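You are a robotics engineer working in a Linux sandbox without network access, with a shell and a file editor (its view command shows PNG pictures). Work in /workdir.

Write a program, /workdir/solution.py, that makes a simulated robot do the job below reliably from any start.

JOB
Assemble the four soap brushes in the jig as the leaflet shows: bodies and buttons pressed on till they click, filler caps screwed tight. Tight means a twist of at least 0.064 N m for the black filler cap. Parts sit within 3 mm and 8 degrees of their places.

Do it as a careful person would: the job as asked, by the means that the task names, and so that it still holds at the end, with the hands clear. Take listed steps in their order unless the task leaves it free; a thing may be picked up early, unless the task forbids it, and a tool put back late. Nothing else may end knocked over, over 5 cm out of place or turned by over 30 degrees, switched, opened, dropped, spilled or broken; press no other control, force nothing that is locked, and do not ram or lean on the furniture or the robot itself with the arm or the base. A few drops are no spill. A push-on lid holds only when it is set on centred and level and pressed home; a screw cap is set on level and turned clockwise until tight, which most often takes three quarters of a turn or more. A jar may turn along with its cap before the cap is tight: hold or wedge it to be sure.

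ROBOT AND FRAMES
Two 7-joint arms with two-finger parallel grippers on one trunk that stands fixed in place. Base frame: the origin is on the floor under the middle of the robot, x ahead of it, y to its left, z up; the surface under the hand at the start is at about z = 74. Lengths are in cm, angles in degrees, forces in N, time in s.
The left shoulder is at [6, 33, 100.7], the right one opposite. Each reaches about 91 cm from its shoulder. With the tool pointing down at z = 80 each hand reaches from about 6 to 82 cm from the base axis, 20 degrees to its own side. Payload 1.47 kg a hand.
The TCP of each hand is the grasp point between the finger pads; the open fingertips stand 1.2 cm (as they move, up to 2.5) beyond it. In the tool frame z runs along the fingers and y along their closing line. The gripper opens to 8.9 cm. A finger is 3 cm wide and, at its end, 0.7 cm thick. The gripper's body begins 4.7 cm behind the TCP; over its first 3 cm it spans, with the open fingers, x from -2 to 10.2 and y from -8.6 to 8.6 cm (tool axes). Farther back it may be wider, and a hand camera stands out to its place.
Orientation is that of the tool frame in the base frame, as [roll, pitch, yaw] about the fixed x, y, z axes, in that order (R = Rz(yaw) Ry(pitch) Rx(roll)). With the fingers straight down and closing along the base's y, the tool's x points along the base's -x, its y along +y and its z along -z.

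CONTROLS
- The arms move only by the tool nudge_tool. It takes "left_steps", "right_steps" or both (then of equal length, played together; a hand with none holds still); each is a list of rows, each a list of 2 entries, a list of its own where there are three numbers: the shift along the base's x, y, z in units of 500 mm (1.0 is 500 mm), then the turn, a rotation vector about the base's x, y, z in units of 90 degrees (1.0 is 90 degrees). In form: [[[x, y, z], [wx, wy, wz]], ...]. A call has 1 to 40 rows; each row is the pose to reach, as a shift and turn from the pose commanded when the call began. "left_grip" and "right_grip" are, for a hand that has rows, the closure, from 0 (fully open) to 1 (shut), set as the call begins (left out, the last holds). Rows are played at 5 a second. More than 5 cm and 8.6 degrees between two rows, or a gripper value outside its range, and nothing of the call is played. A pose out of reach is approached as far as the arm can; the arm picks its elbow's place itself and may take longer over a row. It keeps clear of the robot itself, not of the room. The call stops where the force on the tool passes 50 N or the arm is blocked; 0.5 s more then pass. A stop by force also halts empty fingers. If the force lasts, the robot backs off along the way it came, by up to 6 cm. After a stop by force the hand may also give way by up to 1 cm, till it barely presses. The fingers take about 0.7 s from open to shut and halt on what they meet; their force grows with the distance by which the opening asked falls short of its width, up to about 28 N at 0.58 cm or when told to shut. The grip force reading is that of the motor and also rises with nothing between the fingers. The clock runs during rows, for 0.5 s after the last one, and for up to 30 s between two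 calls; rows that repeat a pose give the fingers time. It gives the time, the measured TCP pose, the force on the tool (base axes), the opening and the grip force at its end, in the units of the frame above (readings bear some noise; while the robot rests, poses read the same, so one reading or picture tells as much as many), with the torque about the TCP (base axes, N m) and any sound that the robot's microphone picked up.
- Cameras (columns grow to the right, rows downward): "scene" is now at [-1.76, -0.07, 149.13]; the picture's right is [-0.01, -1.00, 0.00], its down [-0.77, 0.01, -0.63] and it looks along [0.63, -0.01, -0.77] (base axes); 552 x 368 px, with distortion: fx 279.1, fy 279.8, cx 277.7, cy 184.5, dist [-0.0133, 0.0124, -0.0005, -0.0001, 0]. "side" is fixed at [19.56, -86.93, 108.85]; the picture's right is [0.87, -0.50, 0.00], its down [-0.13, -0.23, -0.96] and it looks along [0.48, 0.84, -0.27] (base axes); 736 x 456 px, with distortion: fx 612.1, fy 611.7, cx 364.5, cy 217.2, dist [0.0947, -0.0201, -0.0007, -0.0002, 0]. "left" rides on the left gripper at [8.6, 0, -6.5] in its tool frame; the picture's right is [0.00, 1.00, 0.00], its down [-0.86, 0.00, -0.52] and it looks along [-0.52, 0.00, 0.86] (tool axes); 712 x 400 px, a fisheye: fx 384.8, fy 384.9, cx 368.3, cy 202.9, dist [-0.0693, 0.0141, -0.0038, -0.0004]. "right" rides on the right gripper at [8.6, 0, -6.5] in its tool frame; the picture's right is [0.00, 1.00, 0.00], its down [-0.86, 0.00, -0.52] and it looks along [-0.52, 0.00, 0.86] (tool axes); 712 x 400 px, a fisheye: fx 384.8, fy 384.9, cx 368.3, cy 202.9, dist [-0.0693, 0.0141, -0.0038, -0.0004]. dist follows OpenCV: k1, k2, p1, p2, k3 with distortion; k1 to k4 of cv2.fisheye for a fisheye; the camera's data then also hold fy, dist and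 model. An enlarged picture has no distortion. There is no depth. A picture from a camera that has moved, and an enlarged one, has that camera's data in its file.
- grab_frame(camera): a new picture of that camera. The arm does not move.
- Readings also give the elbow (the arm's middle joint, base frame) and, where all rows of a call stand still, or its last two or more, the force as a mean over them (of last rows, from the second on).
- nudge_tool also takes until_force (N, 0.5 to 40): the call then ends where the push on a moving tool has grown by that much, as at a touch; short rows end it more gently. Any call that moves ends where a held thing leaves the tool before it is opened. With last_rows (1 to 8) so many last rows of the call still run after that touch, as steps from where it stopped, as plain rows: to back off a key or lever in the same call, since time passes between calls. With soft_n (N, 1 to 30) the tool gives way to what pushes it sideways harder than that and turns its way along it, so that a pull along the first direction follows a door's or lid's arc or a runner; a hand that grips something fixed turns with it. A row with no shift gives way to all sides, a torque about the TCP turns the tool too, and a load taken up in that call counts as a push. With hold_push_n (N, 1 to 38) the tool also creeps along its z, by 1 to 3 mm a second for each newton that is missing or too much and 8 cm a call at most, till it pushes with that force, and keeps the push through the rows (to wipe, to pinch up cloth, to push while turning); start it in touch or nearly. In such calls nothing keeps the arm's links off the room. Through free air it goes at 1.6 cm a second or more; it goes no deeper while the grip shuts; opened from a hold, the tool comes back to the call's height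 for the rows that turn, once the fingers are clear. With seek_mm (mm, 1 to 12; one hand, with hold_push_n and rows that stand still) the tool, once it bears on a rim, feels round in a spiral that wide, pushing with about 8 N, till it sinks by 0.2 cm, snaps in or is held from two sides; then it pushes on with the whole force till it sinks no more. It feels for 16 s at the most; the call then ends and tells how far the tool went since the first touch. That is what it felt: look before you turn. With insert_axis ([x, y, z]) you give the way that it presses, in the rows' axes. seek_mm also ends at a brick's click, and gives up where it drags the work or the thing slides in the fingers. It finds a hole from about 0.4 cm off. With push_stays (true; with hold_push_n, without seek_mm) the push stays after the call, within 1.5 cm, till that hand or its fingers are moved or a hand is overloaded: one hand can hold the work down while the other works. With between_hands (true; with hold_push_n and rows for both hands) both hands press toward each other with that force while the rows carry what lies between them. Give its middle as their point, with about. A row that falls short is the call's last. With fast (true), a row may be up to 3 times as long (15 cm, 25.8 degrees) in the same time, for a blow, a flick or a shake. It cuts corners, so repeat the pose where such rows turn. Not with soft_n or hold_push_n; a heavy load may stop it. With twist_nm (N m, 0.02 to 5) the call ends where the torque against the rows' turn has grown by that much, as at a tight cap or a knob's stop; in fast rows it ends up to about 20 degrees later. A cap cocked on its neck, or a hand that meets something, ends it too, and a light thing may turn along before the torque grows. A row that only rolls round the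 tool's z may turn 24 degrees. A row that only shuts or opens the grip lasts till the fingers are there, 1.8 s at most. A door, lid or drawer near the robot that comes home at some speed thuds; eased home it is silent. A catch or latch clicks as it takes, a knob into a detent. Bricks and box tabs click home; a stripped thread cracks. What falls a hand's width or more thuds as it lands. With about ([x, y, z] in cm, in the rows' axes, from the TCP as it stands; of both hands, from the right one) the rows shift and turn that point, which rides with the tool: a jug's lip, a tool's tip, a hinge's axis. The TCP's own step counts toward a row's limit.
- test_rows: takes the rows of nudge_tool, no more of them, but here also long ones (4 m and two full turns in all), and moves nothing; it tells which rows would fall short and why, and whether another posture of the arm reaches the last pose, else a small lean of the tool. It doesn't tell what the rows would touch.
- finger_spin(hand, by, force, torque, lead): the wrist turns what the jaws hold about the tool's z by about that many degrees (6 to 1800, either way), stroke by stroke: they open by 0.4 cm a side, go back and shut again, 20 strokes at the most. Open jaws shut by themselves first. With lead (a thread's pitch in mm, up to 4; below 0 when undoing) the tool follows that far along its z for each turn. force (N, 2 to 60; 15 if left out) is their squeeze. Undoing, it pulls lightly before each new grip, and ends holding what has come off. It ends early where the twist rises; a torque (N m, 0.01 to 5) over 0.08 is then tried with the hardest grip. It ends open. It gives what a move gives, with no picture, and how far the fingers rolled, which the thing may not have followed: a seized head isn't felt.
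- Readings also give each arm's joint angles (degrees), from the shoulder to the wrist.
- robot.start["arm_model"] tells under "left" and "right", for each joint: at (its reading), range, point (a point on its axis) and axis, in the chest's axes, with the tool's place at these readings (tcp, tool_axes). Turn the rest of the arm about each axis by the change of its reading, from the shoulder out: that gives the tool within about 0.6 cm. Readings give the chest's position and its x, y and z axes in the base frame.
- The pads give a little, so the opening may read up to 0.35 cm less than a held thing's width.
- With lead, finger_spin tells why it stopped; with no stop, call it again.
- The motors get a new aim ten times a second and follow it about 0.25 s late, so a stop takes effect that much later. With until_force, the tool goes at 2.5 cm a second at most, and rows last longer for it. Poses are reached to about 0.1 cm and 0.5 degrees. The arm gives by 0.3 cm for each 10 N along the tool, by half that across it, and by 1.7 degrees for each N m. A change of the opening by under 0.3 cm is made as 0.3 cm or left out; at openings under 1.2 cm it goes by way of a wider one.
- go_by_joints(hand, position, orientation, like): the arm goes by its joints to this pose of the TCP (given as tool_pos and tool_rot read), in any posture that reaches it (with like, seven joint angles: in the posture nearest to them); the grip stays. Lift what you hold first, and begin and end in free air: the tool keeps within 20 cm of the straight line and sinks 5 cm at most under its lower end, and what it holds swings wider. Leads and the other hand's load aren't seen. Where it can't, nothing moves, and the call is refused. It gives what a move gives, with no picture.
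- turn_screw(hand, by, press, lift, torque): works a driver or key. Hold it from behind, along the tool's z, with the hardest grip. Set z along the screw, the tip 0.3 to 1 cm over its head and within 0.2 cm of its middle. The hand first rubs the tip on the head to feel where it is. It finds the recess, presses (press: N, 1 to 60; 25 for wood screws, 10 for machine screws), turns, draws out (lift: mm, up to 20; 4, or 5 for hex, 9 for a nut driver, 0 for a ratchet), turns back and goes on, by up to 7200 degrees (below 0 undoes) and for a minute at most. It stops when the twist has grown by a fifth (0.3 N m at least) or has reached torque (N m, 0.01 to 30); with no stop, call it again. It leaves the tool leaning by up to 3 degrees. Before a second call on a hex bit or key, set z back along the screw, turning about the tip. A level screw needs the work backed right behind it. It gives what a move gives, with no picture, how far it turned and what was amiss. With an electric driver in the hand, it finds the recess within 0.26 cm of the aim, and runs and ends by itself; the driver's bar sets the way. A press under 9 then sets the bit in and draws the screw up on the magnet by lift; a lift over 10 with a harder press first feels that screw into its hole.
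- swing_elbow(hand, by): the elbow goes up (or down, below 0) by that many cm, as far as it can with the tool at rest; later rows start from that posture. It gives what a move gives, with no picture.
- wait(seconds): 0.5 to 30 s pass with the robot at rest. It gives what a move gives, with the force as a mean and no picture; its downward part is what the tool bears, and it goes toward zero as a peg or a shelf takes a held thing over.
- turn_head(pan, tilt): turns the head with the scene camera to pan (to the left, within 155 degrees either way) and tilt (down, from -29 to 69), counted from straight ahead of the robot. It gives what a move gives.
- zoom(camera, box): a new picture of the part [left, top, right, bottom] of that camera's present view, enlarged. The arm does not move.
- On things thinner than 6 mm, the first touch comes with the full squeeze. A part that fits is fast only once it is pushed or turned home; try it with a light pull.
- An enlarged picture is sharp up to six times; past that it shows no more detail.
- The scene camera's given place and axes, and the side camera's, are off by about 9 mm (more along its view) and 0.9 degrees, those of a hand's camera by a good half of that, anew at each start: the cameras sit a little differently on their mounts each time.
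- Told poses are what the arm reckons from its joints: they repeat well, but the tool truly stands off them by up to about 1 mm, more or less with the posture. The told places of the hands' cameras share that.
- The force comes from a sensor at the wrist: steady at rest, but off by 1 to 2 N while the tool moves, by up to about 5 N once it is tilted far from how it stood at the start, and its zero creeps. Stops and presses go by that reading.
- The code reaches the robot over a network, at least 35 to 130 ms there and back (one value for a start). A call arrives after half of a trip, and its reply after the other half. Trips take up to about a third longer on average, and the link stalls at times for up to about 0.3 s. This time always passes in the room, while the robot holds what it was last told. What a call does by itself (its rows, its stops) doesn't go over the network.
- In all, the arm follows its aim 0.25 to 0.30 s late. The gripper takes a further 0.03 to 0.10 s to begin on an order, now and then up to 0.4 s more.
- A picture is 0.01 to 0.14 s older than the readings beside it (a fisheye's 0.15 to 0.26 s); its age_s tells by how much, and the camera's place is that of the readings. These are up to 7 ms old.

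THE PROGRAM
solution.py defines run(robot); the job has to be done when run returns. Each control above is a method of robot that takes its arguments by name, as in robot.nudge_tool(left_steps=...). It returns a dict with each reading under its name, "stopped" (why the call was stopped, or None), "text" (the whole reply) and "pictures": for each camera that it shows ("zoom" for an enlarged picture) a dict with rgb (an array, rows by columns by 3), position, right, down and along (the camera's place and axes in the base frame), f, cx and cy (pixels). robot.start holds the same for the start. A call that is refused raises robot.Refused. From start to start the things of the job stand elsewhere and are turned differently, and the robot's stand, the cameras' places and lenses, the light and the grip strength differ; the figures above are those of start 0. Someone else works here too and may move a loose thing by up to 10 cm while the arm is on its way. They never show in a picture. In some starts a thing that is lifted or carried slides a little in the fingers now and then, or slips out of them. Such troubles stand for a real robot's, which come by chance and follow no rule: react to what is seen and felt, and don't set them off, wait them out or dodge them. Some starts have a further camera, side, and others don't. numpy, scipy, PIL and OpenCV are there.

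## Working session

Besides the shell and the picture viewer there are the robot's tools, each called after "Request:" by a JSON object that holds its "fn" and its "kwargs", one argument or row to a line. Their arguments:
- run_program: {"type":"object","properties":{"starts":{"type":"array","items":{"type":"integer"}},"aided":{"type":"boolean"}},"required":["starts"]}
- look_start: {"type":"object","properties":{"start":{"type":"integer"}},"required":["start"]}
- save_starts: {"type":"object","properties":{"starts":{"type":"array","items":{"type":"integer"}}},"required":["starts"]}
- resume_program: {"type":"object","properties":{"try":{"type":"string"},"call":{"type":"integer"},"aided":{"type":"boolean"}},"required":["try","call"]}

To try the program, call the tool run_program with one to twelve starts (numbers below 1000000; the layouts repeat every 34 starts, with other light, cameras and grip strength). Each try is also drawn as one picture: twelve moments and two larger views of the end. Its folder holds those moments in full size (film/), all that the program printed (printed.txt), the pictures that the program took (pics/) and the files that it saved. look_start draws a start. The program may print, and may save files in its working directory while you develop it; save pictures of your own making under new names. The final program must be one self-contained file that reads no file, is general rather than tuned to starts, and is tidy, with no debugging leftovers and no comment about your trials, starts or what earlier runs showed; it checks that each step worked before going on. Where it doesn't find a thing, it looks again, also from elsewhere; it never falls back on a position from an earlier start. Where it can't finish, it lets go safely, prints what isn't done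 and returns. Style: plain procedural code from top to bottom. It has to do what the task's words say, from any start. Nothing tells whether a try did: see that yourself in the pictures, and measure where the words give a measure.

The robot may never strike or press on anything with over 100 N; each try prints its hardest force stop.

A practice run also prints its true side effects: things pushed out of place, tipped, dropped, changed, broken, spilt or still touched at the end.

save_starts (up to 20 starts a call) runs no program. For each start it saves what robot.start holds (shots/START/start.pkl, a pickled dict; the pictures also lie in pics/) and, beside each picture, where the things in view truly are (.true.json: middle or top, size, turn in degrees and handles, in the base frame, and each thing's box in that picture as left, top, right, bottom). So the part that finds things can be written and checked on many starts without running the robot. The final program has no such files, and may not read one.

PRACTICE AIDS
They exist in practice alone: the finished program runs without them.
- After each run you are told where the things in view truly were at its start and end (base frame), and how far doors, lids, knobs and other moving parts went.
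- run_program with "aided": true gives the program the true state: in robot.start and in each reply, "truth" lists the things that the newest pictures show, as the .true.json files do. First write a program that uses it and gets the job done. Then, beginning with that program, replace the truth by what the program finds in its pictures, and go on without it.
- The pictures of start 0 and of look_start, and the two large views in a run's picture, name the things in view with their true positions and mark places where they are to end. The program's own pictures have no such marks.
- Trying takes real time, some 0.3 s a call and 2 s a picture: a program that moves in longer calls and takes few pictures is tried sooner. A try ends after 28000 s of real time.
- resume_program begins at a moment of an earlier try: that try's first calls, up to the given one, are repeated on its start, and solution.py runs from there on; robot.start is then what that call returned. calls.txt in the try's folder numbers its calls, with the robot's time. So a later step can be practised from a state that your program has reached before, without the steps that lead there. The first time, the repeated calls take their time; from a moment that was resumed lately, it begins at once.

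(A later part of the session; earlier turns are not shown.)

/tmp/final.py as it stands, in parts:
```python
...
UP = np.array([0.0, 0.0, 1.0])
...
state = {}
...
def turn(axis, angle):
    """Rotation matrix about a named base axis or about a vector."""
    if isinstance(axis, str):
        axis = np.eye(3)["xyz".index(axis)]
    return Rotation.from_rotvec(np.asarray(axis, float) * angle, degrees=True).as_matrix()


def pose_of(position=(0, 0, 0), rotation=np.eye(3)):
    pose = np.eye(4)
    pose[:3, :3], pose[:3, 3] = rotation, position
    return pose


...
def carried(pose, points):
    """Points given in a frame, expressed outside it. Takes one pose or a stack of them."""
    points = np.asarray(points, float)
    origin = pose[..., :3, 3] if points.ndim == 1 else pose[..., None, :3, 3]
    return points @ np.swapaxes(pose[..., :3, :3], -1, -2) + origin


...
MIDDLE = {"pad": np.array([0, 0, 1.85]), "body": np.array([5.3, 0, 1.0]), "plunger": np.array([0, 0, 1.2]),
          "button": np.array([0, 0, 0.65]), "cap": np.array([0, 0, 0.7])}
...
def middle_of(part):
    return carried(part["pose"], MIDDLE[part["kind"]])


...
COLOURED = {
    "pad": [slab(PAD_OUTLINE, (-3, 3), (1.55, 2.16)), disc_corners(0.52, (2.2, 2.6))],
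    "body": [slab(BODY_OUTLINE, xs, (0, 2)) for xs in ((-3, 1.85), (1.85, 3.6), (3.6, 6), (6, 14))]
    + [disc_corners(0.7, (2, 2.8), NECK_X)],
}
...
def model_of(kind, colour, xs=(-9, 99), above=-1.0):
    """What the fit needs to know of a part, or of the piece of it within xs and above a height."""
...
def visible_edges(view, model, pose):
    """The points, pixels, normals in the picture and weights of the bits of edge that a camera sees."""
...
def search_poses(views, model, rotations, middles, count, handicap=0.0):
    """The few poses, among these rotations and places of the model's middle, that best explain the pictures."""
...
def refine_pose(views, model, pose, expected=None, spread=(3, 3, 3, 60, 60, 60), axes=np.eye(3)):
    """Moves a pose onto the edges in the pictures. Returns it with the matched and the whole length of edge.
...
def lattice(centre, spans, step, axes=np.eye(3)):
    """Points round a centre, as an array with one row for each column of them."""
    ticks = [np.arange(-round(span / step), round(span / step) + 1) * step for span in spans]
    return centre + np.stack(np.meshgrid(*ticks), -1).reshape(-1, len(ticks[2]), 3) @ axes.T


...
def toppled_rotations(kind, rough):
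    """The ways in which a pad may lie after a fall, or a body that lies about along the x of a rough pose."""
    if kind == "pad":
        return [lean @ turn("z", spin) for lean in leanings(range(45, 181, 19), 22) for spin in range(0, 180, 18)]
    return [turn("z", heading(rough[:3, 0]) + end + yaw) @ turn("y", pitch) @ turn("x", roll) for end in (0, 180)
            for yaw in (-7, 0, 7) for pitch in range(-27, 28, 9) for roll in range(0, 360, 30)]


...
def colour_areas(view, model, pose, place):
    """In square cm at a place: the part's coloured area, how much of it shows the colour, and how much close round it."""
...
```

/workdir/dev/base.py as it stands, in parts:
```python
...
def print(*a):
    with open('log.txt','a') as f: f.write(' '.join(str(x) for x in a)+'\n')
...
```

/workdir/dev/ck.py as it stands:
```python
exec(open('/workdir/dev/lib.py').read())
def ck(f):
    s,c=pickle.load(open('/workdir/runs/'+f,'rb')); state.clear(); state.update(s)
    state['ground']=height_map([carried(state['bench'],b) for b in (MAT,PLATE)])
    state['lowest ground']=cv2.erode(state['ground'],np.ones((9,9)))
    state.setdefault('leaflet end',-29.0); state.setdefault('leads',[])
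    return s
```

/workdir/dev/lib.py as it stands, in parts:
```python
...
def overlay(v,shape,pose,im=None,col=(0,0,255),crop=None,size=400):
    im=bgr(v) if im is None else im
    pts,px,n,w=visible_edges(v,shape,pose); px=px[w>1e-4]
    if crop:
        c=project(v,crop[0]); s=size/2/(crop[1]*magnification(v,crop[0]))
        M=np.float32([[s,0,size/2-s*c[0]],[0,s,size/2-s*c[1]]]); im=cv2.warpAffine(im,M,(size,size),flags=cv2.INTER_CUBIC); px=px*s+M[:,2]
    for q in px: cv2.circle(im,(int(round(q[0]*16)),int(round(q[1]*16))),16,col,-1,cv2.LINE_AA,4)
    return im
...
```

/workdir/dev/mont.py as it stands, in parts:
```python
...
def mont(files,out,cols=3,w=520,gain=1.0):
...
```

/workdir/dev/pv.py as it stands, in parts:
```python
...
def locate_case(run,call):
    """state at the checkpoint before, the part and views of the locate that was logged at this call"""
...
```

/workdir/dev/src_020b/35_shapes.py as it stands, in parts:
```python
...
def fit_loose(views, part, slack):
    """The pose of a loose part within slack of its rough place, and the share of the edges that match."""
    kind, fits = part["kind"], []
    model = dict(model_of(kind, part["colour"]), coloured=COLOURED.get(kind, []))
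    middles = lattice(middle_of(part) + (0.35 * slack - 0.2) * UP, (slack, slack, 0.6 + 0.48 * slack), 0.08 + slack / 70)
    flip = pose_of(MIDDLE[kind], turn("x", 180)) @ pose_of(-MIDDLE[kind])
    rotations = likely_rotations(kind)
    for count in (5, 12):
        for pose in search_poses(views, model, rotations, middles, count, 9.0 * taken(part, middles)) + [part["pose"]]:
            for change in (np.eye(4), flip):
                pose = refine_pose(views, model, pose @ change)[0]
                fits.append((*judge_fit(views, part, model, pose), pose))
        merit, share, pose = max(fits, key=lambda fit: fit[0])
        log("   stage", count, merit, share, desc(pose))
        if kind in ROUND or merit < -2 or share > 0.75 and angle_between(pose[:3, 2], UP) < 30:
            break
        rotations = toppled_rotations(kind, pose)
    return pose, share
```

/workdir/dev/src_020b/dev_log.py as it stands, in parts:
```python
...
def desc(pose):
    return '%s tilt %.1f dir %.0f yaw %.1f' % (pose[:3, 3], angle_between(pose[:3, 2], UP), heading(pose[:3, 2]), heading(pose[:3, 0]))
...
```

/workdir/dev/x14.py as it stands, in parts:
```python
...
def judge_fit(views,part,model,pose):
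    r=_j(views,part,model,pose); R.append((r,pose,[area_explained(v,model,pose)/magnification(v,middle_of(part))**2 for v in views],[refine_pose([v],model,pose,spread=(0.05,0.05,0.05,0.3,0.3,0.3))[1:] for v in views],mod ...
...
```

```bash
cd /workdir && cat dev/x8.py dev/x9.py dev/x11.py dev/seg.sh; for s in 4 5 17 0; do echo == $s; sed -n '/DROP pad/,/RESULT pad . False/p' runs/021_start$s/log.txt | grep -E "DROP|locate|survey \[|NO PLAN|RESULT" | tail -n +1 | awk '/DROP/{n=0} {if(n++<26) print}' | cut -c1-210 | tail -27; done
```

```text
exec(open('/workdir/dev/lib.py').read())
import re
ims=[]
for a in sys.argv[2:]:
    s,name=a.split(':'); d='/workdir/runs/%s_start%s/'%(sys.argv[1],s)
    T=open(d+'log.txt').read(); seg=T[T.index('CHECKPOINT %s '%name):T.index('RESULT %s %s'%(name[:-1],name[-1]))]
    f=re.findall(r'dump (d\d+_survey)',seg)[-2:]
    out=0
    for g,side in zip(f,(0,1)):
        D=load(d+g+'.pkl'); v=D['views'][0]
        grid=floor_grid(state['bench'],(-22,24),(-30,30),0,0.1)
        im=from_above(v,grid)[::-1,::-1,::-1]
        m=(grid[::-1,::-1,1]-state['bench'][1,3]>0)==side
        out=out+im*m[...,None]
    im=np.uint8(np.clip(out*1.25,0,255)).copy(); cv2.putText(im,a,(4,450),0,0.7,(0,255,255),2); ims.append(im)
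mont(ims,'/tmp/v.png',3,600)
exec(open('/workdir/dev/pv.py').read())
ims=[]
for a in sys.argv[2:]:
    s,c=a.split(':'); views,part,slack,l=locate_case('%s_start%s'%(sys.argv[1],s),int(c))
    ims+=[tile(bgr(v),a) for v in views]+[np.zeros((300,300,3),np.uint8)]*(3-len(views))
mont(ims,'/tmp/v.png',6,300)
exec(open('/workdir/dev/pv.py').read())
ims=[]
def log(*a): print(*[('%.2f'%x if isinstance(x,(float,np.floating)) else x) for x in a])
for a in sys.argv[2:]:
    s,c=a.split(':'); views,part,slack,l=locate_case('%s_start%s'%(sys.argv[1],s),int(c))
    t=time.time(); pose,share=fit_loose(views,part,float(os.environ.get('SLACK',slack)))
    m=re.search(r'-> \[(.*?)\] tilt (\S+) dir (\S+) yaw (\S+)',l)
    print(a,part['kind'],'%.0fs'%(time.time()-t),desc(pose),'share %.2f'%share,'|',l.split('|')[-1][-28:])
    model=model_of(part['kind'],part['colour'])
    ims+=[tile(overlay(v,model,pose,crop=(carried(pose,MIDDLE[part['kind']]),LOOKS[part['kind']][0]*1.15),size=300,col=(255,0,0) if part['colour']=='pink' else (0,0,255)),a) for v in views]+[np.zeros((300,300,3),np.uint8)]*(3-len(views))
mont(ims,os.environ.get('OUT','/tmp/v.png'),6,300)
#!/bin/bash
# seg.sh RUN kindN [pattern]
k=${2%?}; n=${2: -1}
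sed -n "/CHECKPOINT $2 /,/RESULT $k $n/p" /workdir/runs/$1/log.txt | grep -Ev "dump d|   mount|   push|   turn|swing" | grep -E "${3:-.}" | cut -c8-${W:-190}
== 4
 446.5 #238 locate plunger white right [62.44 -5.04 76.1 ] 1.70 -> [62.47 -5.03 75.04] tilt 0.7 dir 35 yaw 62.9 share 0.79 | err [-0.02 -0.03  0.14] true tilt 0 yaw 0.0
 460.2 #245 DROP pad [-4.  -9.9] height 3.60
 472.2 #255 survey [('pad', 0), ('body', 4), ('plunger', 14), ('button', 4), ('cap', 8)]
 480.8 #260 locate pad yellow left [52.02  4.62 77.95] 1.70 -> [51.94  4.23 79.88] tilt 170.2 dir 64 yaw -3.9 share -0.13 | err [-3.86 -6.87  1.19] true tilt 0 yaw -180.0
 489.8 #262 locate pad yellow left [52.02  4.62 77.95] 1.70 -> [51.88  3.96 79.74] tilt 162.6 dir 81 yaw -1.1 share -0.11 | err [-3.96 -6.96  1.1 ] true tilt 0 yaw -180.0
 500.3 #266 survey [('pad', 0), ('body', 4), ('plunger', 15), ('button', 4), ('cap', 8)]
 510.5 #271 locate pad yellow left [52.02  4.62 77.95] 6 -> [52.49  4.53 80.02] tilt 158.8 dir -173 yaw -1.3 share -0.10 | err [-3.88 -6.82  1.41] true tilt 0 yaw -180.0
 522.7 #273 locate pad yellow left [52.02  4.62 77.95] 6 -> [57.84 10.15 82.75] tilt 158.2 dir -91 yaw -0.1 share -0.06 | err [ 1.93 -1.63  4.14] true tilt 0 yaw -180.0
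 545.0 #280 locate pad yellow right [ 68.49 -10.82  76.75] 6 -> [ 61.84 -16.5   81.66] tilt 144.6 dir -14 yaw 165.0 share -0.25 | err [ 20.27 -14.98   5.3 ] true tilt 180 yaw 91.0
 556.8 #282 locate pad yellow right [ 68.49 -10.82  76.75] 6 -> [ 61.89 -16.97  83.59] tilt 146.1 dir 5 yaw 18.7 share -0.27 | err [ 20.31 -15.2    7.21] true tilt 180 yaw 91.0
 574.7 #286 locate pad yellow right [41.66 -0.19 75.85] 6 -> [41.69 -0.56 77.34] tilt 164.8 dir 135 yaw -1.7 share -0.03 | err [-0.85  1.38  0.78] true tilt 180 yaw 91.0
 584.5 #288 locate pad yellow right [41.66 -0.19 75.85] 6 -> [41.65 -0.23 77.72] tilt 177.0 dir -158 yaw 0.6 share -0.06 | err [-0.72  1.45  1.13] true tilt 180 yaw 91.0
 602.4 #292 locate pad yellow right [ 62.07 -22.17  76.75] 6 -> [ 55.91 -27.22  82.97] tilt 135.5 dir -39 yaw 133.4 share -0.23 | err [ 14.32 -26.1    6.74] true tilt 180 yaw 91.0
 615.0 #294 locate pad yellow right [ 62.07 -22.17  76.75] 6 -> [ 55.37 -28.47  82.93] tilt 148.2 dir 28 yaw 30.5 share -0.24 | err [ 13.68 -26.45   6.53] true tilt 180 yaw 91.0
 637.5 #301 locate pad yellow left [49.6  36.22 75.85] 6 -> [55.79 39.28 75.44] tilt 5.2 dir 97 yaw -0.4 share 0.55 | err [-0.32 15.   -0.67] true tilt 0 yaw 0.0
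 669.7 #303 locate pad yellow left [49.6  36.22 75.85] 6 -> [55.66 39.74 74.94] tilt 2.3 dir 80 yaw 0.1 share 0.50 | err [-0.43 15.39 -1.16] true tilt 0 yaw 0.0
 705.9 #307 locate pad yellow left [49.6  42.28 75.85] 6 -> [55.74 39.9  75.34] tilt 10.3 dir -94 yaw 179.9 share 0.52 | err [-0.37 15.26 -0.78] true tilt 0 yaw 0.0
 735.2 #309 locate pad yellow left [49.6  42.28 75.85] 6 -> [55.74 39.73 75.07] tilt 0.2 dir 82 yaw 0.3 share 0.58 | err [-0.36 15.33 -1.03] true tilt 0 yaw 0.0
 773.0 #313 locate pad yellow left [56.    4.51 77.95] 6 -> [55.82  3.24 80.64] tilt 145.3 dir 73 yaw -2.7 share 0.02 | err [ 0.13 -7.35  2.18] true tilt 0 yaw -180.0
 784.9 #315 locate pad yellow left [56.    4.51 77.95] 6 -> [56.05  4.9  78.52] tilt 168.2 dir -89 yaw -0.0 share 0.16 | err [ 0.16 -6.67 -0.15] true tilt 0 yaw -180.0
 800.7 #319 locate pad yellow left [67.    4.52 77.95] 6 -> [67.06  4.56 79.83] tilt 178.8 dir -30 yaw 0.4 share -0.17 | err [11.18 -6.75  1.13] true tilt 0 yaw -180.0
 811.9 #321 locate pad yellow left [67.    4.52 77.95] 6 -> [67.03  4.93 79.99] tilt 166.5 dir -89 yaw -0.0 share -0.15 | err [11.14 -6.67  1.33] true tilt 0 yaw -180.0
 828.2 #325 locate pad yellow left [55.99 14.51 77.95] 6 -> [56.13 13.76 78.55] tilt 143.4 dir 90 yaw -0.2 share 0.25 | err [0.23 3.24 0.11] true tilt 0 yaw -180.0
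 839.6 #327 locate pad yellow left [55.99 14.51 77.95] 6 -> [55.97 14.48 79.59] tilt 177.3 dir 88 yaw -0.2 share 0.11 | err [0.07 3.24 0.89] true tilt 0 yaw -180.0
 855.2 #331 locate pad yellow left [66.99 14.52 77.95] 6 -> [67.05 13.97 80.18] tilt 164.6 dir 90 yaw 0.0 share -0.09 | err [11.14  3.02  1.53] true tilt 0 yaw -180.0
 866.7 #333 locate pad yellow left [66.99 14.52 77.95] 6 -> [60.02 20.14 84.76] tilt 146.5 dir -19 yaw 154.2 share -0.26 | err [4.7  2.11 6.27] true tilt 0 yaw -180.0
 882.1 #337 locate pad yellow left [55.99 24.51 77.95] 6 -> [56.07 24.26 79.71] tilt 174.7 dir 98 yaw -0.5 share 0.49 | err [-0.04 -0.03  1.02] true tilt 0 yaw 0.0
== 5
 410.9 #218 RESULT pad 2 True
 423.7 #225 DROP pad [ -1.5  -12.26] height 3.60
 435.4 #235 survey [('pad', 0), ('body', 4), ('plunger', 13), ('button', 3), ('cap', 8)]
 445.6 #240 locate pad yellow right [59.56 -7.64 77.92] 1.70 -> [59.83 -6.69 80.49] tilt 159.4 dir -104 yaw -2.1 share 0.04 | err [-0.78  5.57  2.88] true tilt 160 yaw 152.0
 454.9 #242 locate pad yellow right [59.56 -7.64 77.92] 1.70 -> [57.06 -6.   81.08] tilt 136.3 dir 13 yaw 75.1 share -0.02 | err [-3.17 -7.1   2.74] true tilt 0 yaw 0.0
 467.4 #246 locate button orange right [ 63.   -13.01  75.52] 1.70 -> [ 62.94 -13.08  74.82] tilt 3.5 dir 17 yaw -0.4 share 0.69 | err [-0.02  0.03 -0.04] true tilt 0 yaw 136.0
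 474.7 #250 survey [('pad', 0), ('body', 4), ('plunger', 13), ('button', 3), ('cap', 8)]
 483.4 #255 locate button orange right [ 62.98 -13.07  75.52] 1.70 -> [ 62.94 -13.11  74.79] tilt 4.2 dir 8 yaw 20.8 share 0.64 | err [-0.01  0.   -0.06] true tilt 0 yaw 136.0
 491.9 #259 locate pad yellow right [59.56 -7.64 77.92] 6 -> [ 54.63 -14.51  84.57] tilt 143.8 dir 57 yaw 70.7 share -0.25 | err [-5.45 -1.17  7.12] true tilt 160 yaw 152.0
 504.0 #261 locate pad yellow right [59.56 -7.64 77.92] 6 -> [ 54.1  -13.78  84.66] tilt 144.3 dir 23 yaw 30.0 share -0.26 | err [-5.7  -0.79  7.2 ] true tilt 160 yaw 152.0
 519.8 #265 locate pad yellow right [ 59.74 -11.47  76.72] 6 -> [ 53.36 -18.43  83.28] tilt 144.4 dir 63 yaw 67.2 share -0.24 | err [-6.79 -5.06  5.82] true tilt 160 yaw 152.0
 532.5 #267 locate pad yellow right [ 59.74 -11.47  76.72] 6 -> [ 52.89 -17.63  83.5 ] tilt 143.1 dir 4 yaw 36.6 share -0.25 | err [-6.83 -4.88  6.06] true tilt 160 yaw 152.0
 549.1 #271 locate pad yellow right [ 67.16 -32.05  76.72] 6 -> [ 60.66 -38.73  82.98] tilt 144.5 dir 52 yaw 51.8 share -0.24 | err [  0.63 -25.43   5.52] true tilt 160 yaw 152.0
 561.4 #273 locate pad yellow right [ 67.16 -32.05  76.72] 6 -> [ 60.27 -38.36  82.86] tilt 138.2 dir 25 yaw 21.6 share -0.24 | err [  0.56 -25.3    5.49] true tilt 160 yaw 152.0
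 579.3 #277 locate pad yellow right [ 67.01 -14.77  76.72] 6 -> [ 60.67 -21.66  82.87] tilt 143.3 dir 61 yaw 67.0 share -0.27 | err [ 0.54 -8.28  5.43] true tilt 160 yaw 152.0
 591.5 #279 locate pad yellow right [ 67.01 -14.77  76.72] 6 -> [ 60.05 -21.23  82.93] tilt 141.2 dir 13 yaw 31.5 share -0.28 | err [ 0.34 -8.35  5.52] true tilt 160 yaw 152.0
 607.2 #283 locate pad yellow right [61.03 -5.39 77.92] 6 -> [60.22 -4.95 80.38] tilt 157.4 dir -14 yaw 2.5 share 0.00 | err [-0.39 -6.37  1.78] true tilt 0 yaw 0.0
 618.7 #285 locate pad yellow right [61.03 -5.39 77.92] 6 -> [61.05 -5.14 79.41] tilt 176.5 dir -121 yaw 0.1 share -0.07 | err [-0.09 -6.51  0.71] true tilt 0 yaw 0.0
 633.8 #289 locate pad yellow right [72.03 -5.36 77.92] 6 -> [71.81 -5.59 80.11] tilt 170.4 dir 81 yaw 0.2 share -0.12 | err [10.75 -6.68  1.43] true tilt 0 yaw 0.0
 643.4 #291 locate pad yellow right [72.03 -5.36 77.92] 6 -> [72.11 -5.42 80.19] tilt 168.7 dir 161 yaw -1.7 share -0.13 | err [10.77 -6.64  1.52] true tilt 0 yaw 0.0
 667.1 #298 locate pad yellow left [61.    4.61 77.92] 6 -> [61.08  4.6  79.81] tilt 179.4 dir 62 yaw -0.0 share 0.08 | err [ 0.09 -3.19  1.11] true tilt 0 yaw -180.0
 678.5 #300 locate pad yellow left [61.    4.61 77.92] 6 -> [61.11  4.55 79.84] tilt 178.2 dir 93 yaw 0.1 share 0.09 | err [ 0.1  -3.2   1.14] true tilt 0 yaw -180.0
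 693.2 #304 locate pad yellow left [72.    4.64 77.92] 6 -> [65.07 -1.37 83.5 ] tilt 145.7 dir -3 yaw 1.6 share -0.18 | err [ 4.7  -2.71  5.02] true tilt 0 yaw 0.0
 702.2 #306 locate pad yellow left [72.    4.64 77.92] 6 -> [72.03  4.32 80.86] tilt 168.2 dir 100 yaw 0.9 share -0.18 | err [10.89  3.28  2.19] true tilt 0 yaw 0.0
 717.8 #310 locate pad yellow left [60.98 14.61 77.92] 6 -> [60.94 14.23 79.76] tilt 169.6 dir 67 yaw -3.5 share 0.31 | err [-0.06 -0.06  1.08] true tilt 0 yaw 0.0
 751.0 #312 locate pad yellow left [60.98 14.61 77.92] 6 -> [61.06 14.63 79.73] tilt 174.1 dir -88 yaw -0.0 share 0.33 | err [-0.04 -0.    1.04] true tilt 0 yaw 0.0
 767.5 #316 locate pad yellow left [71.98 14.64 77.92] 6 -> [71.28 14.85 79.01] tilt 160.2 dir -30 yaw 7.4 share -0.14 | err [10.56  0.14  0.38] true tilt 0 yaw 0.0
== 17
 467.3 #244 RESULT pad 2 True
 482.1 #251 DROP pad [  0.01 -13.9 ] height 3.60
 494.2 #261 survey [('pad', 0), ('body', 4), ('plunger', 16), ('button', 4), ('cap', 8)]
 504.0 #266 locate pad yellow right [56.07 -4.41 76.74] 1.70 -> [55.87 -3.58 78.24] tilt 155.0 dir -79 yaw 2.1 share -0.22 | err [-1.33  5.58  0.76] true tilt 155 yaw -9.0
 513.1 #268 locate pad yellow right [56.07 -4.41 76.74] 1.70 -> [56.32 -3.91 78.79] tilt 170.3 dir -136 yaw -3.3 share -0.12 | err [-1.13  5.64  1.21] true tilt 155 yaw -9.0
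 523.2 #272 survey [('pad', 0), ('body', 4), ('plunger', 16), ('button', 4), ('cap', 8)]
 533.3 #277 locate pad yellow right [56.07 -4.41 76.74] 6 -> [ 53.59 -11.98  83.07] tilt 141.2 dir 98 yaw 81.5 share -0.22 | err [-3.82 -1.47  5.76] true tilt 155 yaw -9.0
 544.9 #279 locate pad yellow right [56.07 -4.41 76.74] 6 -> [55.89 -4.58 78.37] tilt 158.7 dir 89 yaw 0.3 share -0.05 | err [-1.4   5.59  0.86] true tilt 155 yaw -9.0
 568.7 #286 locate pad yellow left [23.88 42.35 75.84] 6 -> [25.25 35.58 82.55] tilt 144.4 dir 50 yaw 45.5 share -0.22 | err [-30.26  16.66   4.09] true tilt 0 yaw -180.0
 580.9 #288 locate pad yellow left [23.88 42.35 75.84] 6 -> [28.32 35.94 81.04] tilt 145.0 dir 17 yaw -0.7 share -0.29 | err [-26.97  16.65   2.57] true tilt 0 yaw -180.0
 606.7 #295 locate pad yellow right [ 24.15 -41.89  75.84] 6 -> [ 24.05 -41.8   77.59] tilt 178.3 dir -48 yaw 0.0 share -0.17 | err [-33.22 -32.13  -0.01] true tilt 155 yaw -9.0
 618.9 #297 locate pad yellow right [ 24.15 -41.89  75.84] 6 -> [ 28.8  -35.78  81.63] tilt 137.7 dir -12 yaw 11.7 share -0.29 | err [-27.64 -26.26   4.37] true tilt 155 yaw -9.0
 635.2 #301 locate pad yellow right [54.53 -9.2  76.74] 6 -> [ 50.88 -16.21  83.38] tilt 146.9 dir 49 yaw 72.8 share -0.21 | err [-5.95 -5.97  5.99] true tilt 155 yaw -9.0
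 646.5 #303 locate pad yellow right [54.53 -9.2  76.74] 6 -> [54.51 -9.25 78.2 ] tilt 177.2 dir 140 yaw -9.1 share -0.13 | err [-2.84  0.49  0.6 ] true tilt 155 yaw -9.0
 662.3 #307 locate pad yellow right [56.06 -0.5  77.94] 6 -> [54.11 -7.86 84.24] tilt 142.6 dir 72 yaw 81.0 share -0.21 | err [-2.95  2.59  6.91] true tilt 155 yaw -9.0
 674.1 #309 locate pad yellow right [56.06 -0.5  77.94] 6 -> [60.35 -7.22 82.53] tilt 130.7 dir 26 yaw -11.6 share -0.23 | err [3.93 2.91 5.39] true tilt 155 yaw -9.0
 689.2 #313 locate pad yellow right [67.06 -0.49 77.94] 6 -> [67.22 -0.62 80.56] tilt 171.6 dir 124 yaw 0.6 share -0.25 | err [11.12 -6.66  1.87] true tilt 0 yaw -180.0
 698.6 #315 locate pad yellow right [67.06 -0.49 77.94] 6 -> [66.59 -0.51 80.09] tilt 172.2 dir 5 yaw -0.4 share -0.19 | err [10.77 -6.69  1.4 ] true tilt 0 yaw -180.0
 720.6 #322 locate pad yellow left [56.06  9.5  77.94] 6 -> [55.66  9.92 79.1 ] tilt 159.6 dir -44 yaw 4.1 share -0.01 | err [-0.01 -3.19  0.48] true tilt 0 yaw 0.0
 731.6 #324 locate pad yellow left [56.06  9.5  77.94] 6 -> [56.08 10.04 79.33] tilt 156.2 dir -99 yaw 2.4 share 0.02 | err [-0.01 -3.28  0.74] true tilt 0 yaw 0.0
 747.1 #328 locate pad yellow left [67.06  9.51 77.94] 6 -> [66.89  9.8  79.65] tilt 174.8 dir 125 yaw -0.6 share -0.13 | err [10.83 -2.91  0.96] true tilt 0 yaw 0.0
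 757.9 #330 locate pad yellow left [67.06  9.51 77.94] 6 -> [66.75  9.1  80.  ] tilt 164.8 dir 86 yaw 0.2 share -0.11 | err [10.77  3.24  1.35] true tilt 0 yaw -180.0
 774.3 #334 locate pad yellow left [56.05 19.5  77.94] 6 -> [56.07 19.51 79.65] tilt 179.1 dir -69 yaw -0.0 share 0.33 | err [ 0.08 -0.01  0.95] true tilt 0 yaw -180.0
 807.7 #336 locate pad yellow left [56.05 19.5  77.94] 6 -> [56.08 19.57 79.68] tilt 177.4 dir -91 yaw 0.0 share 0.31 | err [0.08 0.01 0.98] true tilt 0 yaw -180.0
 824.3 #340 locate pad yellow left [67.05 19.51 77.94] 6 -> [61.14 19.78 84.13] tilt 141.4 dir 130 yaw 73.1 share -0.14 | err [4.61 0.9  5.71] true tilt 0 yaw -180.0
 834.1 #342 locate pad yellow left [67.05 19.51 77.94] 6 -> [60.32 23.93 84.48] tilt 137.6 dir 35 yaw 9.9 share -0.26 | err [5.05 4.93 6.12] true tilt 0 yaw -180.0
 908.1 #380 locate pad yellow left [56.13 34.73 76.74] 1.70 -> [55.92 34.68 75.16] tilt 5.9 dir 86 yaw -0.1 share 0.56 | err [-0.07 15.31 -0.95] true tilt 0 yaw -180.0
== 0
1995.9 #731 locate body yellow left [66.29 24.61 75.87] 1.70 -> [61.02 24.42 75.03] tilt 0.8 dir 96 yaw -3.9 share 0.25 | err [ 0.95 -0.22 -1.86] true tilt 0 yaw 15.0
2007.9 #733 locate body yellow left [66.29 24.61 75.87] 1.70 -> [61.02 24.47 75.07] tilt 1.3 dir -104 yaw -3.8 share 0.21 | err [ 0.95 -0.21 -1.8 ] true tilt 0 yaw 15.0
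2147.5 #866 locate body pink left [43.97  3.5  75.01] 3 -> [38.9   4.83 74.12] tilt 0.2 dir -74 yaw -14.8 share 0.98 | err [-0.03 -0.14  0.11] true tilt 0 yaw -15.0
2160.7 #870 locate body pink left [44.02  3.47 74.97] 1.70 -> [38.91  4.82 74.12] tilt 0.2 dir -109 yaw -14.8 share 0.98 | err [-0.02 -0.15  0.12] true tilt 0 yaw -15.0
2321.4 #1035 locate body pink left [44.01  3.56 74.99] 3 -> [39.4   6.13 73.99] tilt 0.2 dir 69 yaw -29.9 share 0.98 | err [-0.16 -0.13 -0.01] true tilt 0 yaw -30.0
2335.0 #1039 locate body pink left [44.    3.49 74.97] 1.70 -> [39.42  6.14 74.08] tilt 0.3 dir 84 yaw -29.8 share 0.97 | err [-0.14 -0.11  0.09] true tilt 0 yaw -30.0
2509.6 #1219 locate body pink left [43.98  3.49 74.97] 3 -> [39.37  6.05 74.  ] tilt 0.1 dir -102 yaw -29.7 share 0.98 | err [-0.08 -0.11 -0.01] true tilt 0 yaw -30.0
2522.3 #1223 locate body pink left [43.97  3.42 74.97] 1.70 -> [39.35  6.02 74.  ] tilt 0.3 dir 84 yaw -29.6 share 0.96 | err [-0.09 -0.12  0.01] true tilt 0 yaw -30.0
2688.1 #1392 locate body pink left [44.01  3.54 74.97] 3 -> [39.45  6.1  74.06] tilt 0.0 dir 158 yaw -30.0 share 0.99 | err [-0.11 -0.08  0.07] true tilt 0 yaw -30.0
2701.4 #1396 locate body pink left [44.04  3.45 74.97] 1.70 -> [39.42  6.1  74.03] tilt 0.2 dir 84 yaw -29.9 share 0.97 | err [-0.14 -0.06  0.04] true tilt 0 yaw -30.0
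2819.9 #1512 locate body pink left [66.43 -3.57 79.52] 3 -> [61.09 -3.69 78.54] tilt 10.0 dir 86 yaw -1.0 share 0.96 | err [-0.14 -0.04 -0.04] true tilt 9 yaw -1.0
2830.8 #1516 locate body pink left [66.41 -3.61 79.47] 1.70 -> [61.08 -3.68 78.61] tilt 9.8 dir 86 yaw -1.0 share 0.98 | err [-0.15 -0.03  0.03] true tilt 9 yaw -1.0
3143.9 #1835 locate body pink left [43.95  7.49 75.02] 3 -> [38.85  6.14 74.17] tilt 0.2 dir -74 yaw 15.2 share 0.97 | err [ 0.02 -0.16  0.17] true tilt 0 yaw 15.0
3157.1 #1839 locate body pink left [43.97  7.53 74.97] 1.70 -> [38.84  6.17 74.11] tilt 0.2 dir -73 yaw 15.3 share 0.99 | err [ 0.   -0.12  0.11] true tilt 0 yaw 15.0
3380.7 #2061 RESULT body 2 False
3385.9 #2065 survey [('pad', 1), ('body', 4), ('plunger', 7), ('button', 5), ('cap', 8)]
3392.9 #2070 locate body yellow left [66.15 24.44 75.87] 1.70 -> [61.11 24.51 74.93] tilt 1.0 dir -108 yaw -3.8 share 0.98 | err [-0.06  5.34  0.06] true tilt 0 yaw 0.0
3405.2 #2074 locate body pink left [71.25 -3.67 77.07] 1.70 -> [63.48 -4.02 79.77] tilt 177.5 dir 140 yaw 0.2 share 0.33 | err [ 2.08 -0.27 -1.71] true tilt 6 yaw 1.0
3422.7 #2076 locate body pink left [71.25 -3.67 77.07] 1.70 -> [63.47 -4.07 80.52] tilt 172.5 dir 122 yaw 0.8 share 0.28 | err [ 2.   -0.14 -1.13] true tilt 6 yaw 1.0
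3453.6 #2080 locate body pink left [66.6  -3.71 79.56] 1.70 -> [61.24 -3.98 78.47] tilt 5.8 dir 98 yaw 0.8 share 0.98 | err [-0.13 -0.06  0.03] true tilt 6 yaw 1.0
3545.3 #2105 DROP body [ 3.3  -4.52] height 7.03
3557.0 #2115 survey [('pad', 0), ('body', 4), ('plunger', 5), ('button', 5), ('cap', 8)]
3566.3 #2120 locate body pink right [69.59 -3.38 77.07] 1.70 -> [61.33 -3.32 78.53] tilt 8.8 dir 88 yaw -2.2 share 0.89 | err [-0.01 -0.02  0.02] true tilt 9 yaw -2.0
3591.6 #2124 locate body yellow right [64.3  -4.96 77.07] 1.70 -> [57.37 -5.66 77.28] tilt 46.5 dir -106 yaw -10.2 share 0.94 | err [-4.37 -4.28 -1.1 ] true tilt 9 yaw -2.0
3634.6 #2143 locate body yellow right [40.02 -4.47 75.07] 3 -> [34.9  -5.9  74.08] tilt 1.3 dir -79 yaw 15.4 share 0.97 | err [-26.64  -1.21  -4.42] true tilt 9 yaw -2.0
3647.8 #2147 locate body yellow right [40.01 -4.52 74.97] 1.70 -> [34.9  -5.9  74.01] tilt 0.9 dir -90 yaw 15.4 share 0.98 | err [-26.64  -1.21  -4.47] true tilt 9 yaw -2.0
3684.9 #2174 RESULT body 3 True
```

```bash
cd /workdir && python dev/x9.py 021 4:286 5:265 17:301 17:277; cp /tmp/v.png /tmp/a.png; grep -n "locate pad" runs/021_start0/log.txt | sed -n '5,22p' | cut -c1-200
```

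```text
125: 301.1 #145 locate pad green left [57.63  7.72 77.92] 1.70 -> [57.83  9.19 80.84] tilt 142.9 dir 6 yaw 83.4 share -0.14 | err [-2.29  9.36  1.9 ] true tilt 30 yaw 0.0
129: 309.4 #147 locate pad green left [57.63  7.72 77.92] 1.70 -> [57.88  7.55 80.71] tilt 173.4 dir 82 yaw -0.2 share -0.16 | err [-3.    7.8   1.52] true tilt 30 yaw 0.0
134: 321.2 #151 locate pad green left [61.17 -0.3  77.92] 1.70 -> [60.8   0.4  76.65] tilt 27.2 dir -90 yaw 0.1 share 0.93 | err [-0.1  -0.1  -0.09] true tilt 30 yaw 0.0
179: 394.0 #200 locate pad blue right [62.71 -3.08 77.92] 1.70 -> [62.89 -3.34 79.67] tilt 175.2 dir 97 yaw 0.2 share 0.07 | err [ 2.78  0.87 -0.42] true tilt 87 yaw -146.0
183: 400.2 #202 locate pad blue right [62.71 -3.08 77.92] 1.70 -> [62.27 -4.59 81.1 ] tilt 144.6 dir -170 yaw 156.0 share -0.10 | err [ 1.43 -0.62  1.24] true tilt 87 yaw -146.0
188: 411.2 #206 locate pad blue right [60.41 -4.35 77.92] 1.70 -> [60.73 -4.05 77.75] tilt 35.3 dir -152 yaw 149.1 share 0.09 | err [-0.03 -0.31  0.01] true tilt 87 yaw -146.0
192: 417.6 #208 locate pad blue right [60.41 -4.35 77.92] 1.70 -> [60.44 -5.41 81.67] tilt 166.5 dir 88 yaw 123.3 share -0.08 | err [ 0.36 -1.01  1.61] true tilt 87 yaw -146.0
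203: 438.2 #217 locate pad blue right [60.41 -4.26 77.92] 1.70 -> [60.7  -4.14 77.65] tilt 33.2 dir -157 yaw 151.4 share 0.07 | err [-0.05 -0.32 -0.06] true tilt 87 yaw -146.0
207: 447.2 #219 locate pad blue right [60.41 -4.26 77.92] 1.70 -> [57.99 -5.41 79.92] tilt 139.6 dir 33 yaw 125.9 share -0.08 | err [-1.4  -0.85  0.13] true tilt 87 yaw -146.0
212: 459.4 #223 locate pad blue right [62.71 -3.08 77.92] 6 -> [61.94 -2.44 79.69] tilt 147.8 dir -46 yaw 4.1 share -0.06 | err [ 2.32  1.16 -0.21] true tilt 87 yaw -146.0
216: 471.4 #225 locate pad blue right [62.71 -3.08 77.92] 6 -> [59.33 -9.31 83.68] tilt 131.7 dir -3 yaw 48.3 share -0.11 | err [ 0.2  -5.26  4.02] true tilt 87 yaw -146.0
221: 487.7 #229 locate pad blue right [60.41 -4.26 77.92] 6 -> [ 58.3  -10.72  85.49] tilt 157.7 dir 96 yaw 77.3 share -0.12 | err [-1.86 -6.13  5.49] true tilt 87 yaw -146.0
225: 499.4 #231 locate pad blue right [60.41 -4.26 77.92] 6 -> [60.12 -4.22 80.  ] tilt 167.8 dir -14 yaw -3.2 share -0.12 | err [ 0.28 -0.18 -0.08] true tilt 87 yaw -146.0
230: 515.3 #235 locate pad blue right [ 66.69 -20.67  76.72] 6 -> [ 60.11 -26.46  83.37] tilt 145.5 dir 62 yaw 64.5 share -0.20 | err [-13.04  -0.01   6.1 ] true tilt 0 yaw 0.0
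234: 527.8 #237 locate pad blue right [ 66.69 -20.67  76.72] 6 -> [ 59.86 -26.65  82.98] tilt 142.5 dir 62 yaw 56.0 share -0.22 | err [-13.27  -0.15   5.75] true tilt 0 yaw 0.0
239: 544.6 #241 locate pad blue right [ 67.24 -37.16  76.72] 6 -> [ 61.82 -44.04  83.27] tilt 132.2 dir 122 yaw 60.2 share -0.20 | err [-15.8    0.77   6.59] true tilt 23 yaw 10.0
243: 557.1 #243 locate pad blue right [ 67.24 -37.16  76.72] 6 -> [ 60.27 -42.08  83.06] tilt 141.5 dir -37 yaw -173.3 share -0.24 | err [-16.18   1.44   6.25] true tilt 23 yaw 10.0
248: 574.3 #247 locate pad blue right [ 67.13 -31.36  76.72] 6 -> [ 60.73 -37.77  82.78] tilt 150.9 dir 52 yaw 34.2 share -0.19 | err [-12.38 -11.47   5.44] true tilt 0 yaw 0.0
```

View /tmp/a.png

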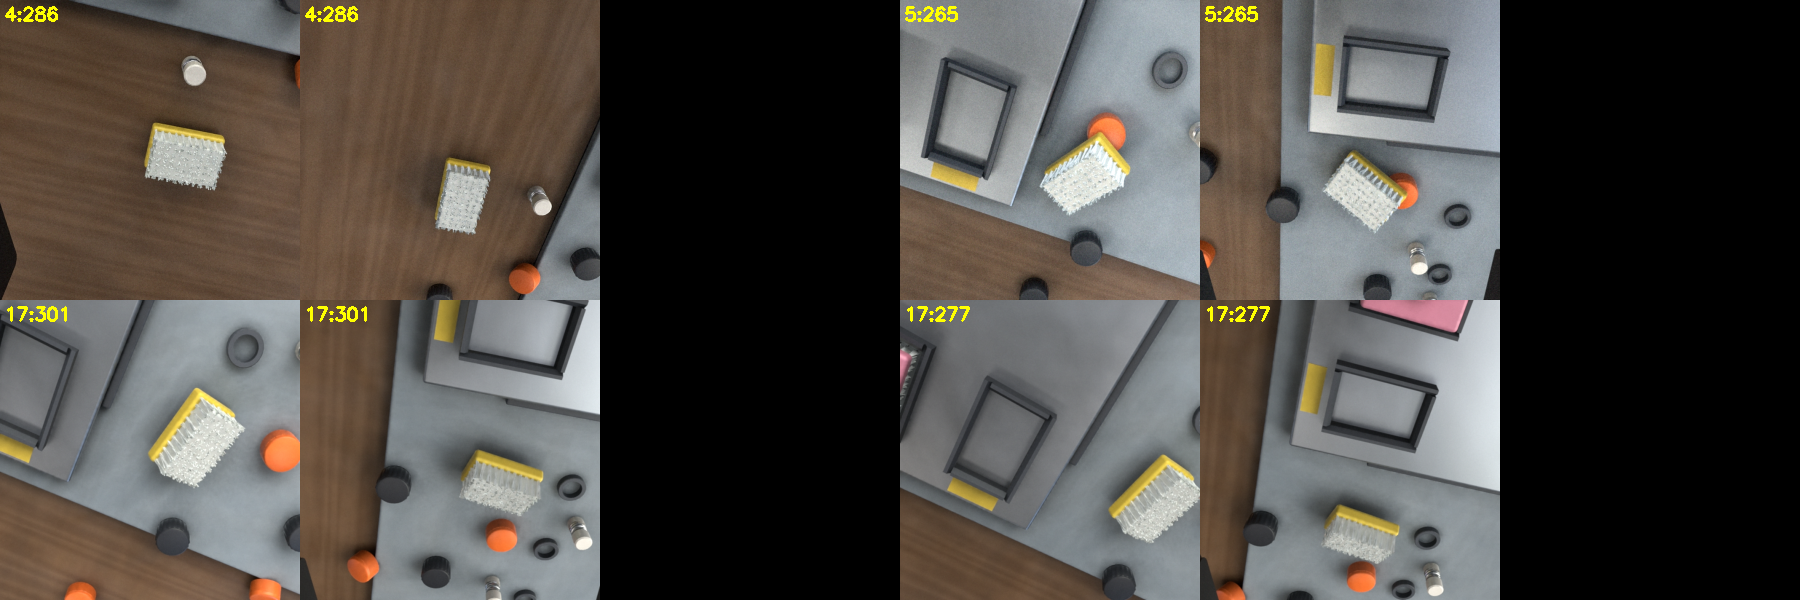

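```bash
cd /workdir && sed -i 's/if kind in ROUND or merit < -2 or share/if kind in ROUND or share/' src/35_shapes.py && python dev/x11.py 021 4:286 5:265 17:301 17:277 0:206 0:229
```

```text
   stage 5 -8.81 -0.03 [41.7  -0.56 77.32] tilt 164.6 dir 137 yaw -2.0
   stage 12 2.42 0.38 [42.73 -1.88 77.39] tilt 168.5 dir 166 yaw -85.1
4:286 pad 27s [42.73 -1.88 77.39] tilt 168.5 dir 166 yaw -85.1 share 0.38 | 0.78] true tilt 180 yaw 91.0
   stage 5 -8.73 -0.22 [ 53.24 -18.24  83.33] tilt 143.8 dir 61 yaw 73.9
   stage 12 8.74 0.83 [ 60.06 -12.44  77.75] tilt 157.6 dir -29 yaw 152.8
5:265 pad 26s [ 60.06 -12.44  77.75] tilt 157.6 dir -29 yaw 152.8 share 0.83 | .82] true tilt 160 yaw 152.0
   stage 5 -9.93 -0.22 [ 50.95 -16.21  83.39] tilt 144.7 dir 64 yaw 67.6
   stage 12 11.80 0.85 [ 57.26 -10.39  77.61] tilt 153.2 dir 78 yaw 170.6
17:301 pad 25s [ 57.26 -10.39  77.61] tilt 153.2 dir 78 yaw 170.6 share 0.85 | 5.99] true tilt 155 yaw -9.0
   stage 5 -9.82 -0.25 [ 53.27 -11.88  83.08] tilt 139.0 dir 40 yaw 81.0
   stage 12 1.03 0.39 [ 57.59 -10.65  76.55] tilt 124.0 dir 80 yaw 170.9
17:277 pad 24s [ 57.59 -10.65  76.55] tilt 124.0 dir 80 yaw 170.9 share 0.39 | 5.76] true tilt 155 yaw -9.0
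   stage 5 -10.36 -0.11 [60.62 -4.64 79.68] tilt 173.2 dir 107 yaw 0.4
   stage 12 11.20 0.82 [61.22 -3.23 78.75] tilt 87.4 dir -144 yaw -47.9
0:206 pad 11s [61.22 -3.23 78.75] tilt 87.4 dir -144 yaw -47.9 share 0.82 | .01] true tilt 87 yaw -146.0
   stage 5 -10.04 -0.10 [ 57.69 -11.43  84.65] tilt 152.8 dir 81 yaw 73.2
   stage 12 9.20 0.72 [61.21 -3.22 78.72] tilt 87.7 dir -144 yaw -48.3
0:229 pad 22s [61.21 -3.22 78.72] tilt 87.7 dir -144 yaw -48.3 share 0.72 | .49] true tilt 87 yaw -146.0
```

View /tmp/v.png

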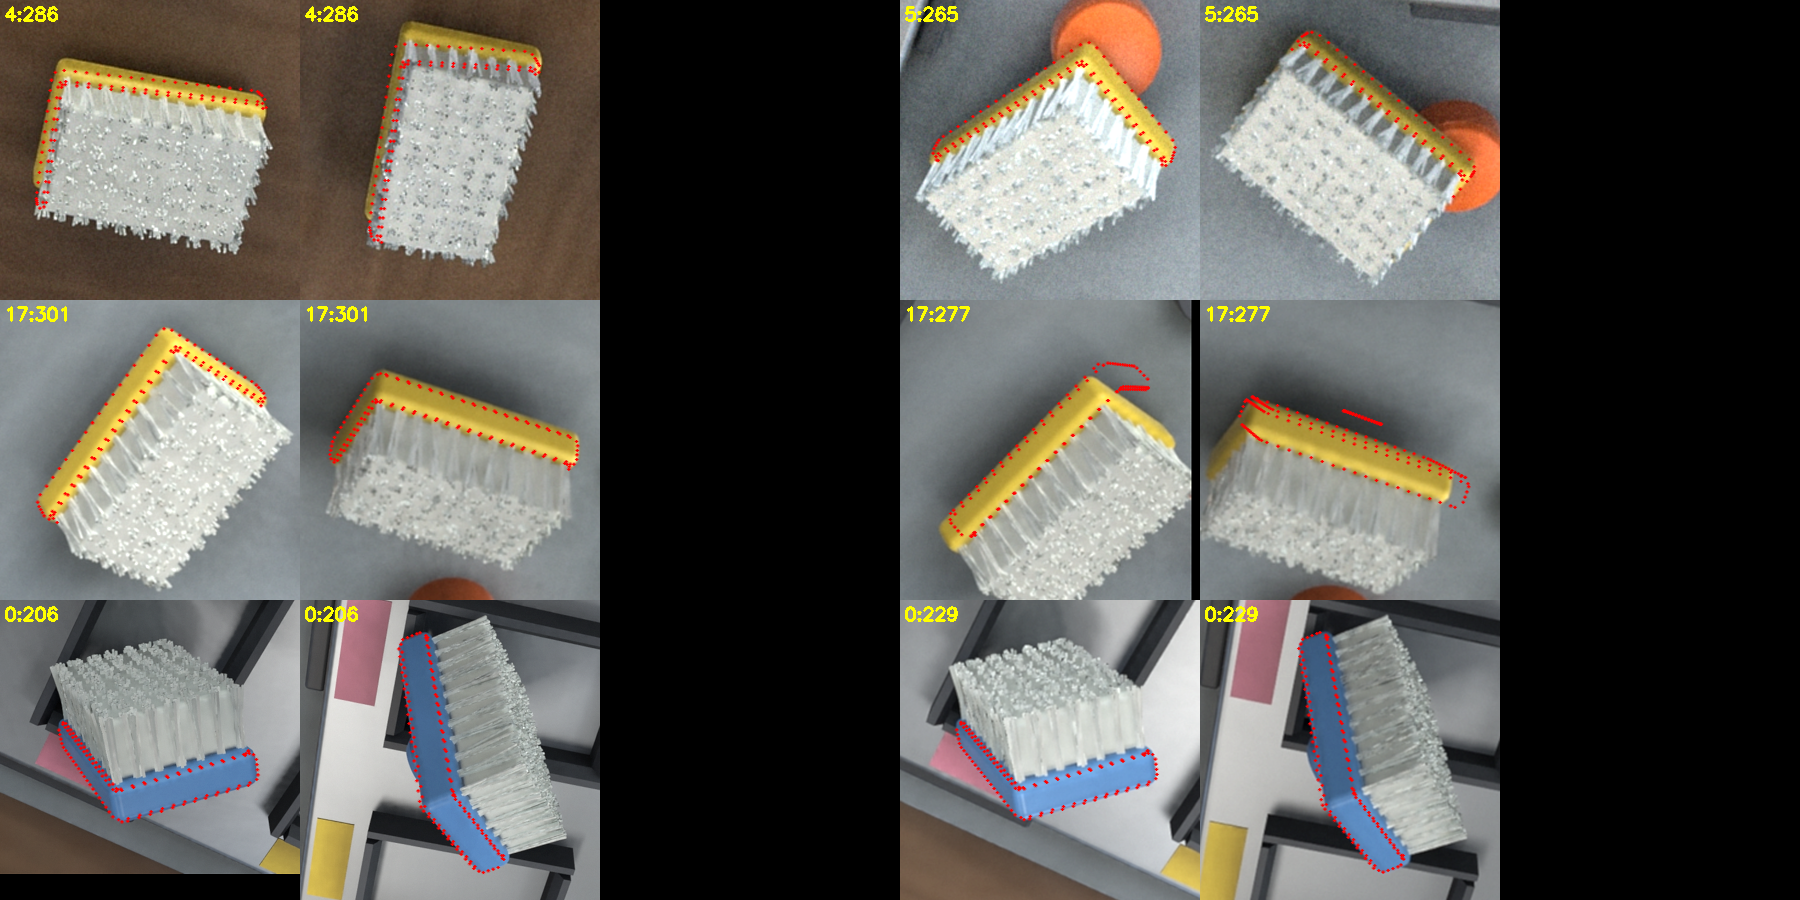

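```bash
cd /workdir && cat dev/x14.py; cat > dev/x18.py <<'E'
exec(open('/workdir/dev/pv.py').read())
views,part,slack,l=locate_case('021_start4',286)
model=dict(model_of('pad',part['colour']),coloured=COLOURED['pad'])
R=turn('z',91)@turn('x',180)
best=[]
for dx in (-.2,0,.2):
  for dy in (-.2,0,.2):
    p=pose_of([42.3+dx,-1.7+dy,76.6],R); p=refine_pose(views,model,p)[0]; best.append((*judge_fit(views,part,model,p),state['iou'],p))
for b in sorted(best,key=lambda b:-b[0])[:4]: print(b[:3],desc(b[3]))
p=max(best,key=lambda b:b[0])[3]
print([ (round(visible_edges(v,model,p)[3].sum(),1)) for v in views],[colour_areas(v,model,p,middle_of(part)) for v in views])
middles = lattice(middle_of(part) + (0.35 * slack - 0.2) * UP, (slack, slack, 0.6 + 0.48 * slack), 0.08 + slack / 70)
print(middles[...,2].min(), carried(p,model['middle']))
for q in search_poses(views,model,toppled_rotations('pad',p),middles,12): print(desc(q),carried(q,model['middle']))
mont([overlay(v,model,p,crop=(carried(p,MIDDLE['pad']),3.3),size=400) for v in views],'/tmp/v.png',2,400)
E
python dev/x18.py
```

```text
exec(open('/workdir/dev/pv.py').read())
_j=judge_fit; R=[]
def judge_fit(views,part,model,pose):
    r=_j(views,part,model,pose); R.append((r,pose,[area_explained(v,model,pose)/magnification(v,middle_of(part))**2 for v in views],[refine_pose([v],model,pose,spread=(0.05,0.05,0.05,0.3,0.3,0.3))[1:] for v in views],model)); return r
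ims=[]
for a in sys.argv[2:]:
    s,c=a.split(':'); views,part,slack,l=locate_case('%s_start%s'%(sys.argv[1],s),int(c)); R.clear()
    print(l[l.index('->'):]); fit_loose(views,part,slack); seen=[]
    for r,pose,ar,e,model in sorted(R,key=lambda x:-x[0][0]):
        if any(angle_between(pose[:3,2],q[:3,2])<5 for q in seen) or len(seen)>3: continue
        seen.append(pose); print('  %.1f %.2f'%r,desc(pose),np.array(ar),np.array(e).ravel())
        ims+=[overlay(v,model,pose,crop=(carried(pose,MIDDLE[part['kind']]),LOOKS[part['kind']][0]*1.15),size=300,col=(255,0,0)) for v in views]+[np.zeros((300,300,3),np.uint8)]*(3-len(views))
mont(ims,'/tmp/v.png',6,300)
(np.float64(11.84908431577833), np.float64(0.9127516706574742), np.float64(0.790744164482548)) [42.36 -1.75 76.86] tilt 179.1 dir -165 yaw 91.4
(np.float64(11.079895619561732), np.float64(0.9132643588388161), np.float64(0.7927858519730089)) [42.34 -1.75 76.86] tilt 179.5 dir -168 yaw 91.4
(np.float64(7.528993744784584), np.float64(0.7540876814828568), np.float64(0.7079083419225468)) [42.08 -1.69 76.81] tilt 168.7 dir -6 yaw 92.0
(np.float64(7.497405842476394), np.float64(0.7487216632538449), np.float64(0.6956980565439761)) [42.06 -1.7  76.79] tilt 167.9 dir -6 yaw 92.0
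[np.float64(12.3), np.float64(12.2)] [array([2.69, 2.27, 0.26]), array([2.01, 1.73, 0.  ])]
74.27 [42.32 -1.75 74.8 ]
[42.58 -1.85 77.83] tilt 178.0 dir 0 yaw 90.0 [42.65 -1.85 75.76]
[42.9  -2.01 77.19] tilt 159.0 dir 180 yaw 90.0 [42.16 -2.01 75.26]
[41.09 -1.18 76.67] tilt 178.0 dir 0 yaw 180.0 [41.16 -1.18 74.6 ]
[42.12 -2.49 76.86] tilt 159.0 dir 60 yaw -94.5 [42.49 -1.85 74.93]
[42.08 -2.01 77.19] tilt 159.0 dir 0 yaw 90.0 [42.82 -2.01 75.26]
[42.36 -2.32 76.86] tilt 159.0 dir 120 yaw -104.0 [41.99 -1.68 74.93]
[41.9  -1.18 77.19] tilt 159.0 dir 180 yaw 180.0 [41.16 -1.18 75.26]
[42.86 -1.37 77.85] tilt 159.0 dir -120 yaw -76.0 [42.49 -2.01 75.93]
[40.92 -1.35 76.2 ] tilt 159.0 dir 0 yaw 180.0 [41.66 -1.35 74.27]
[42.69 -1.21 77.85] tilt 159.0 dir -120 yaw -94.5 [42.32 -1.85 75.93]
[42.86 -2.32 77.19] tilt 159.0 dir 120 yaw -85.5 [42.49 -1.68 75.26]
[42.12 -1.54 77.19] tilt 159.0 dir -60 yaw -85.5 [42.49 -2.18 75.26]
```

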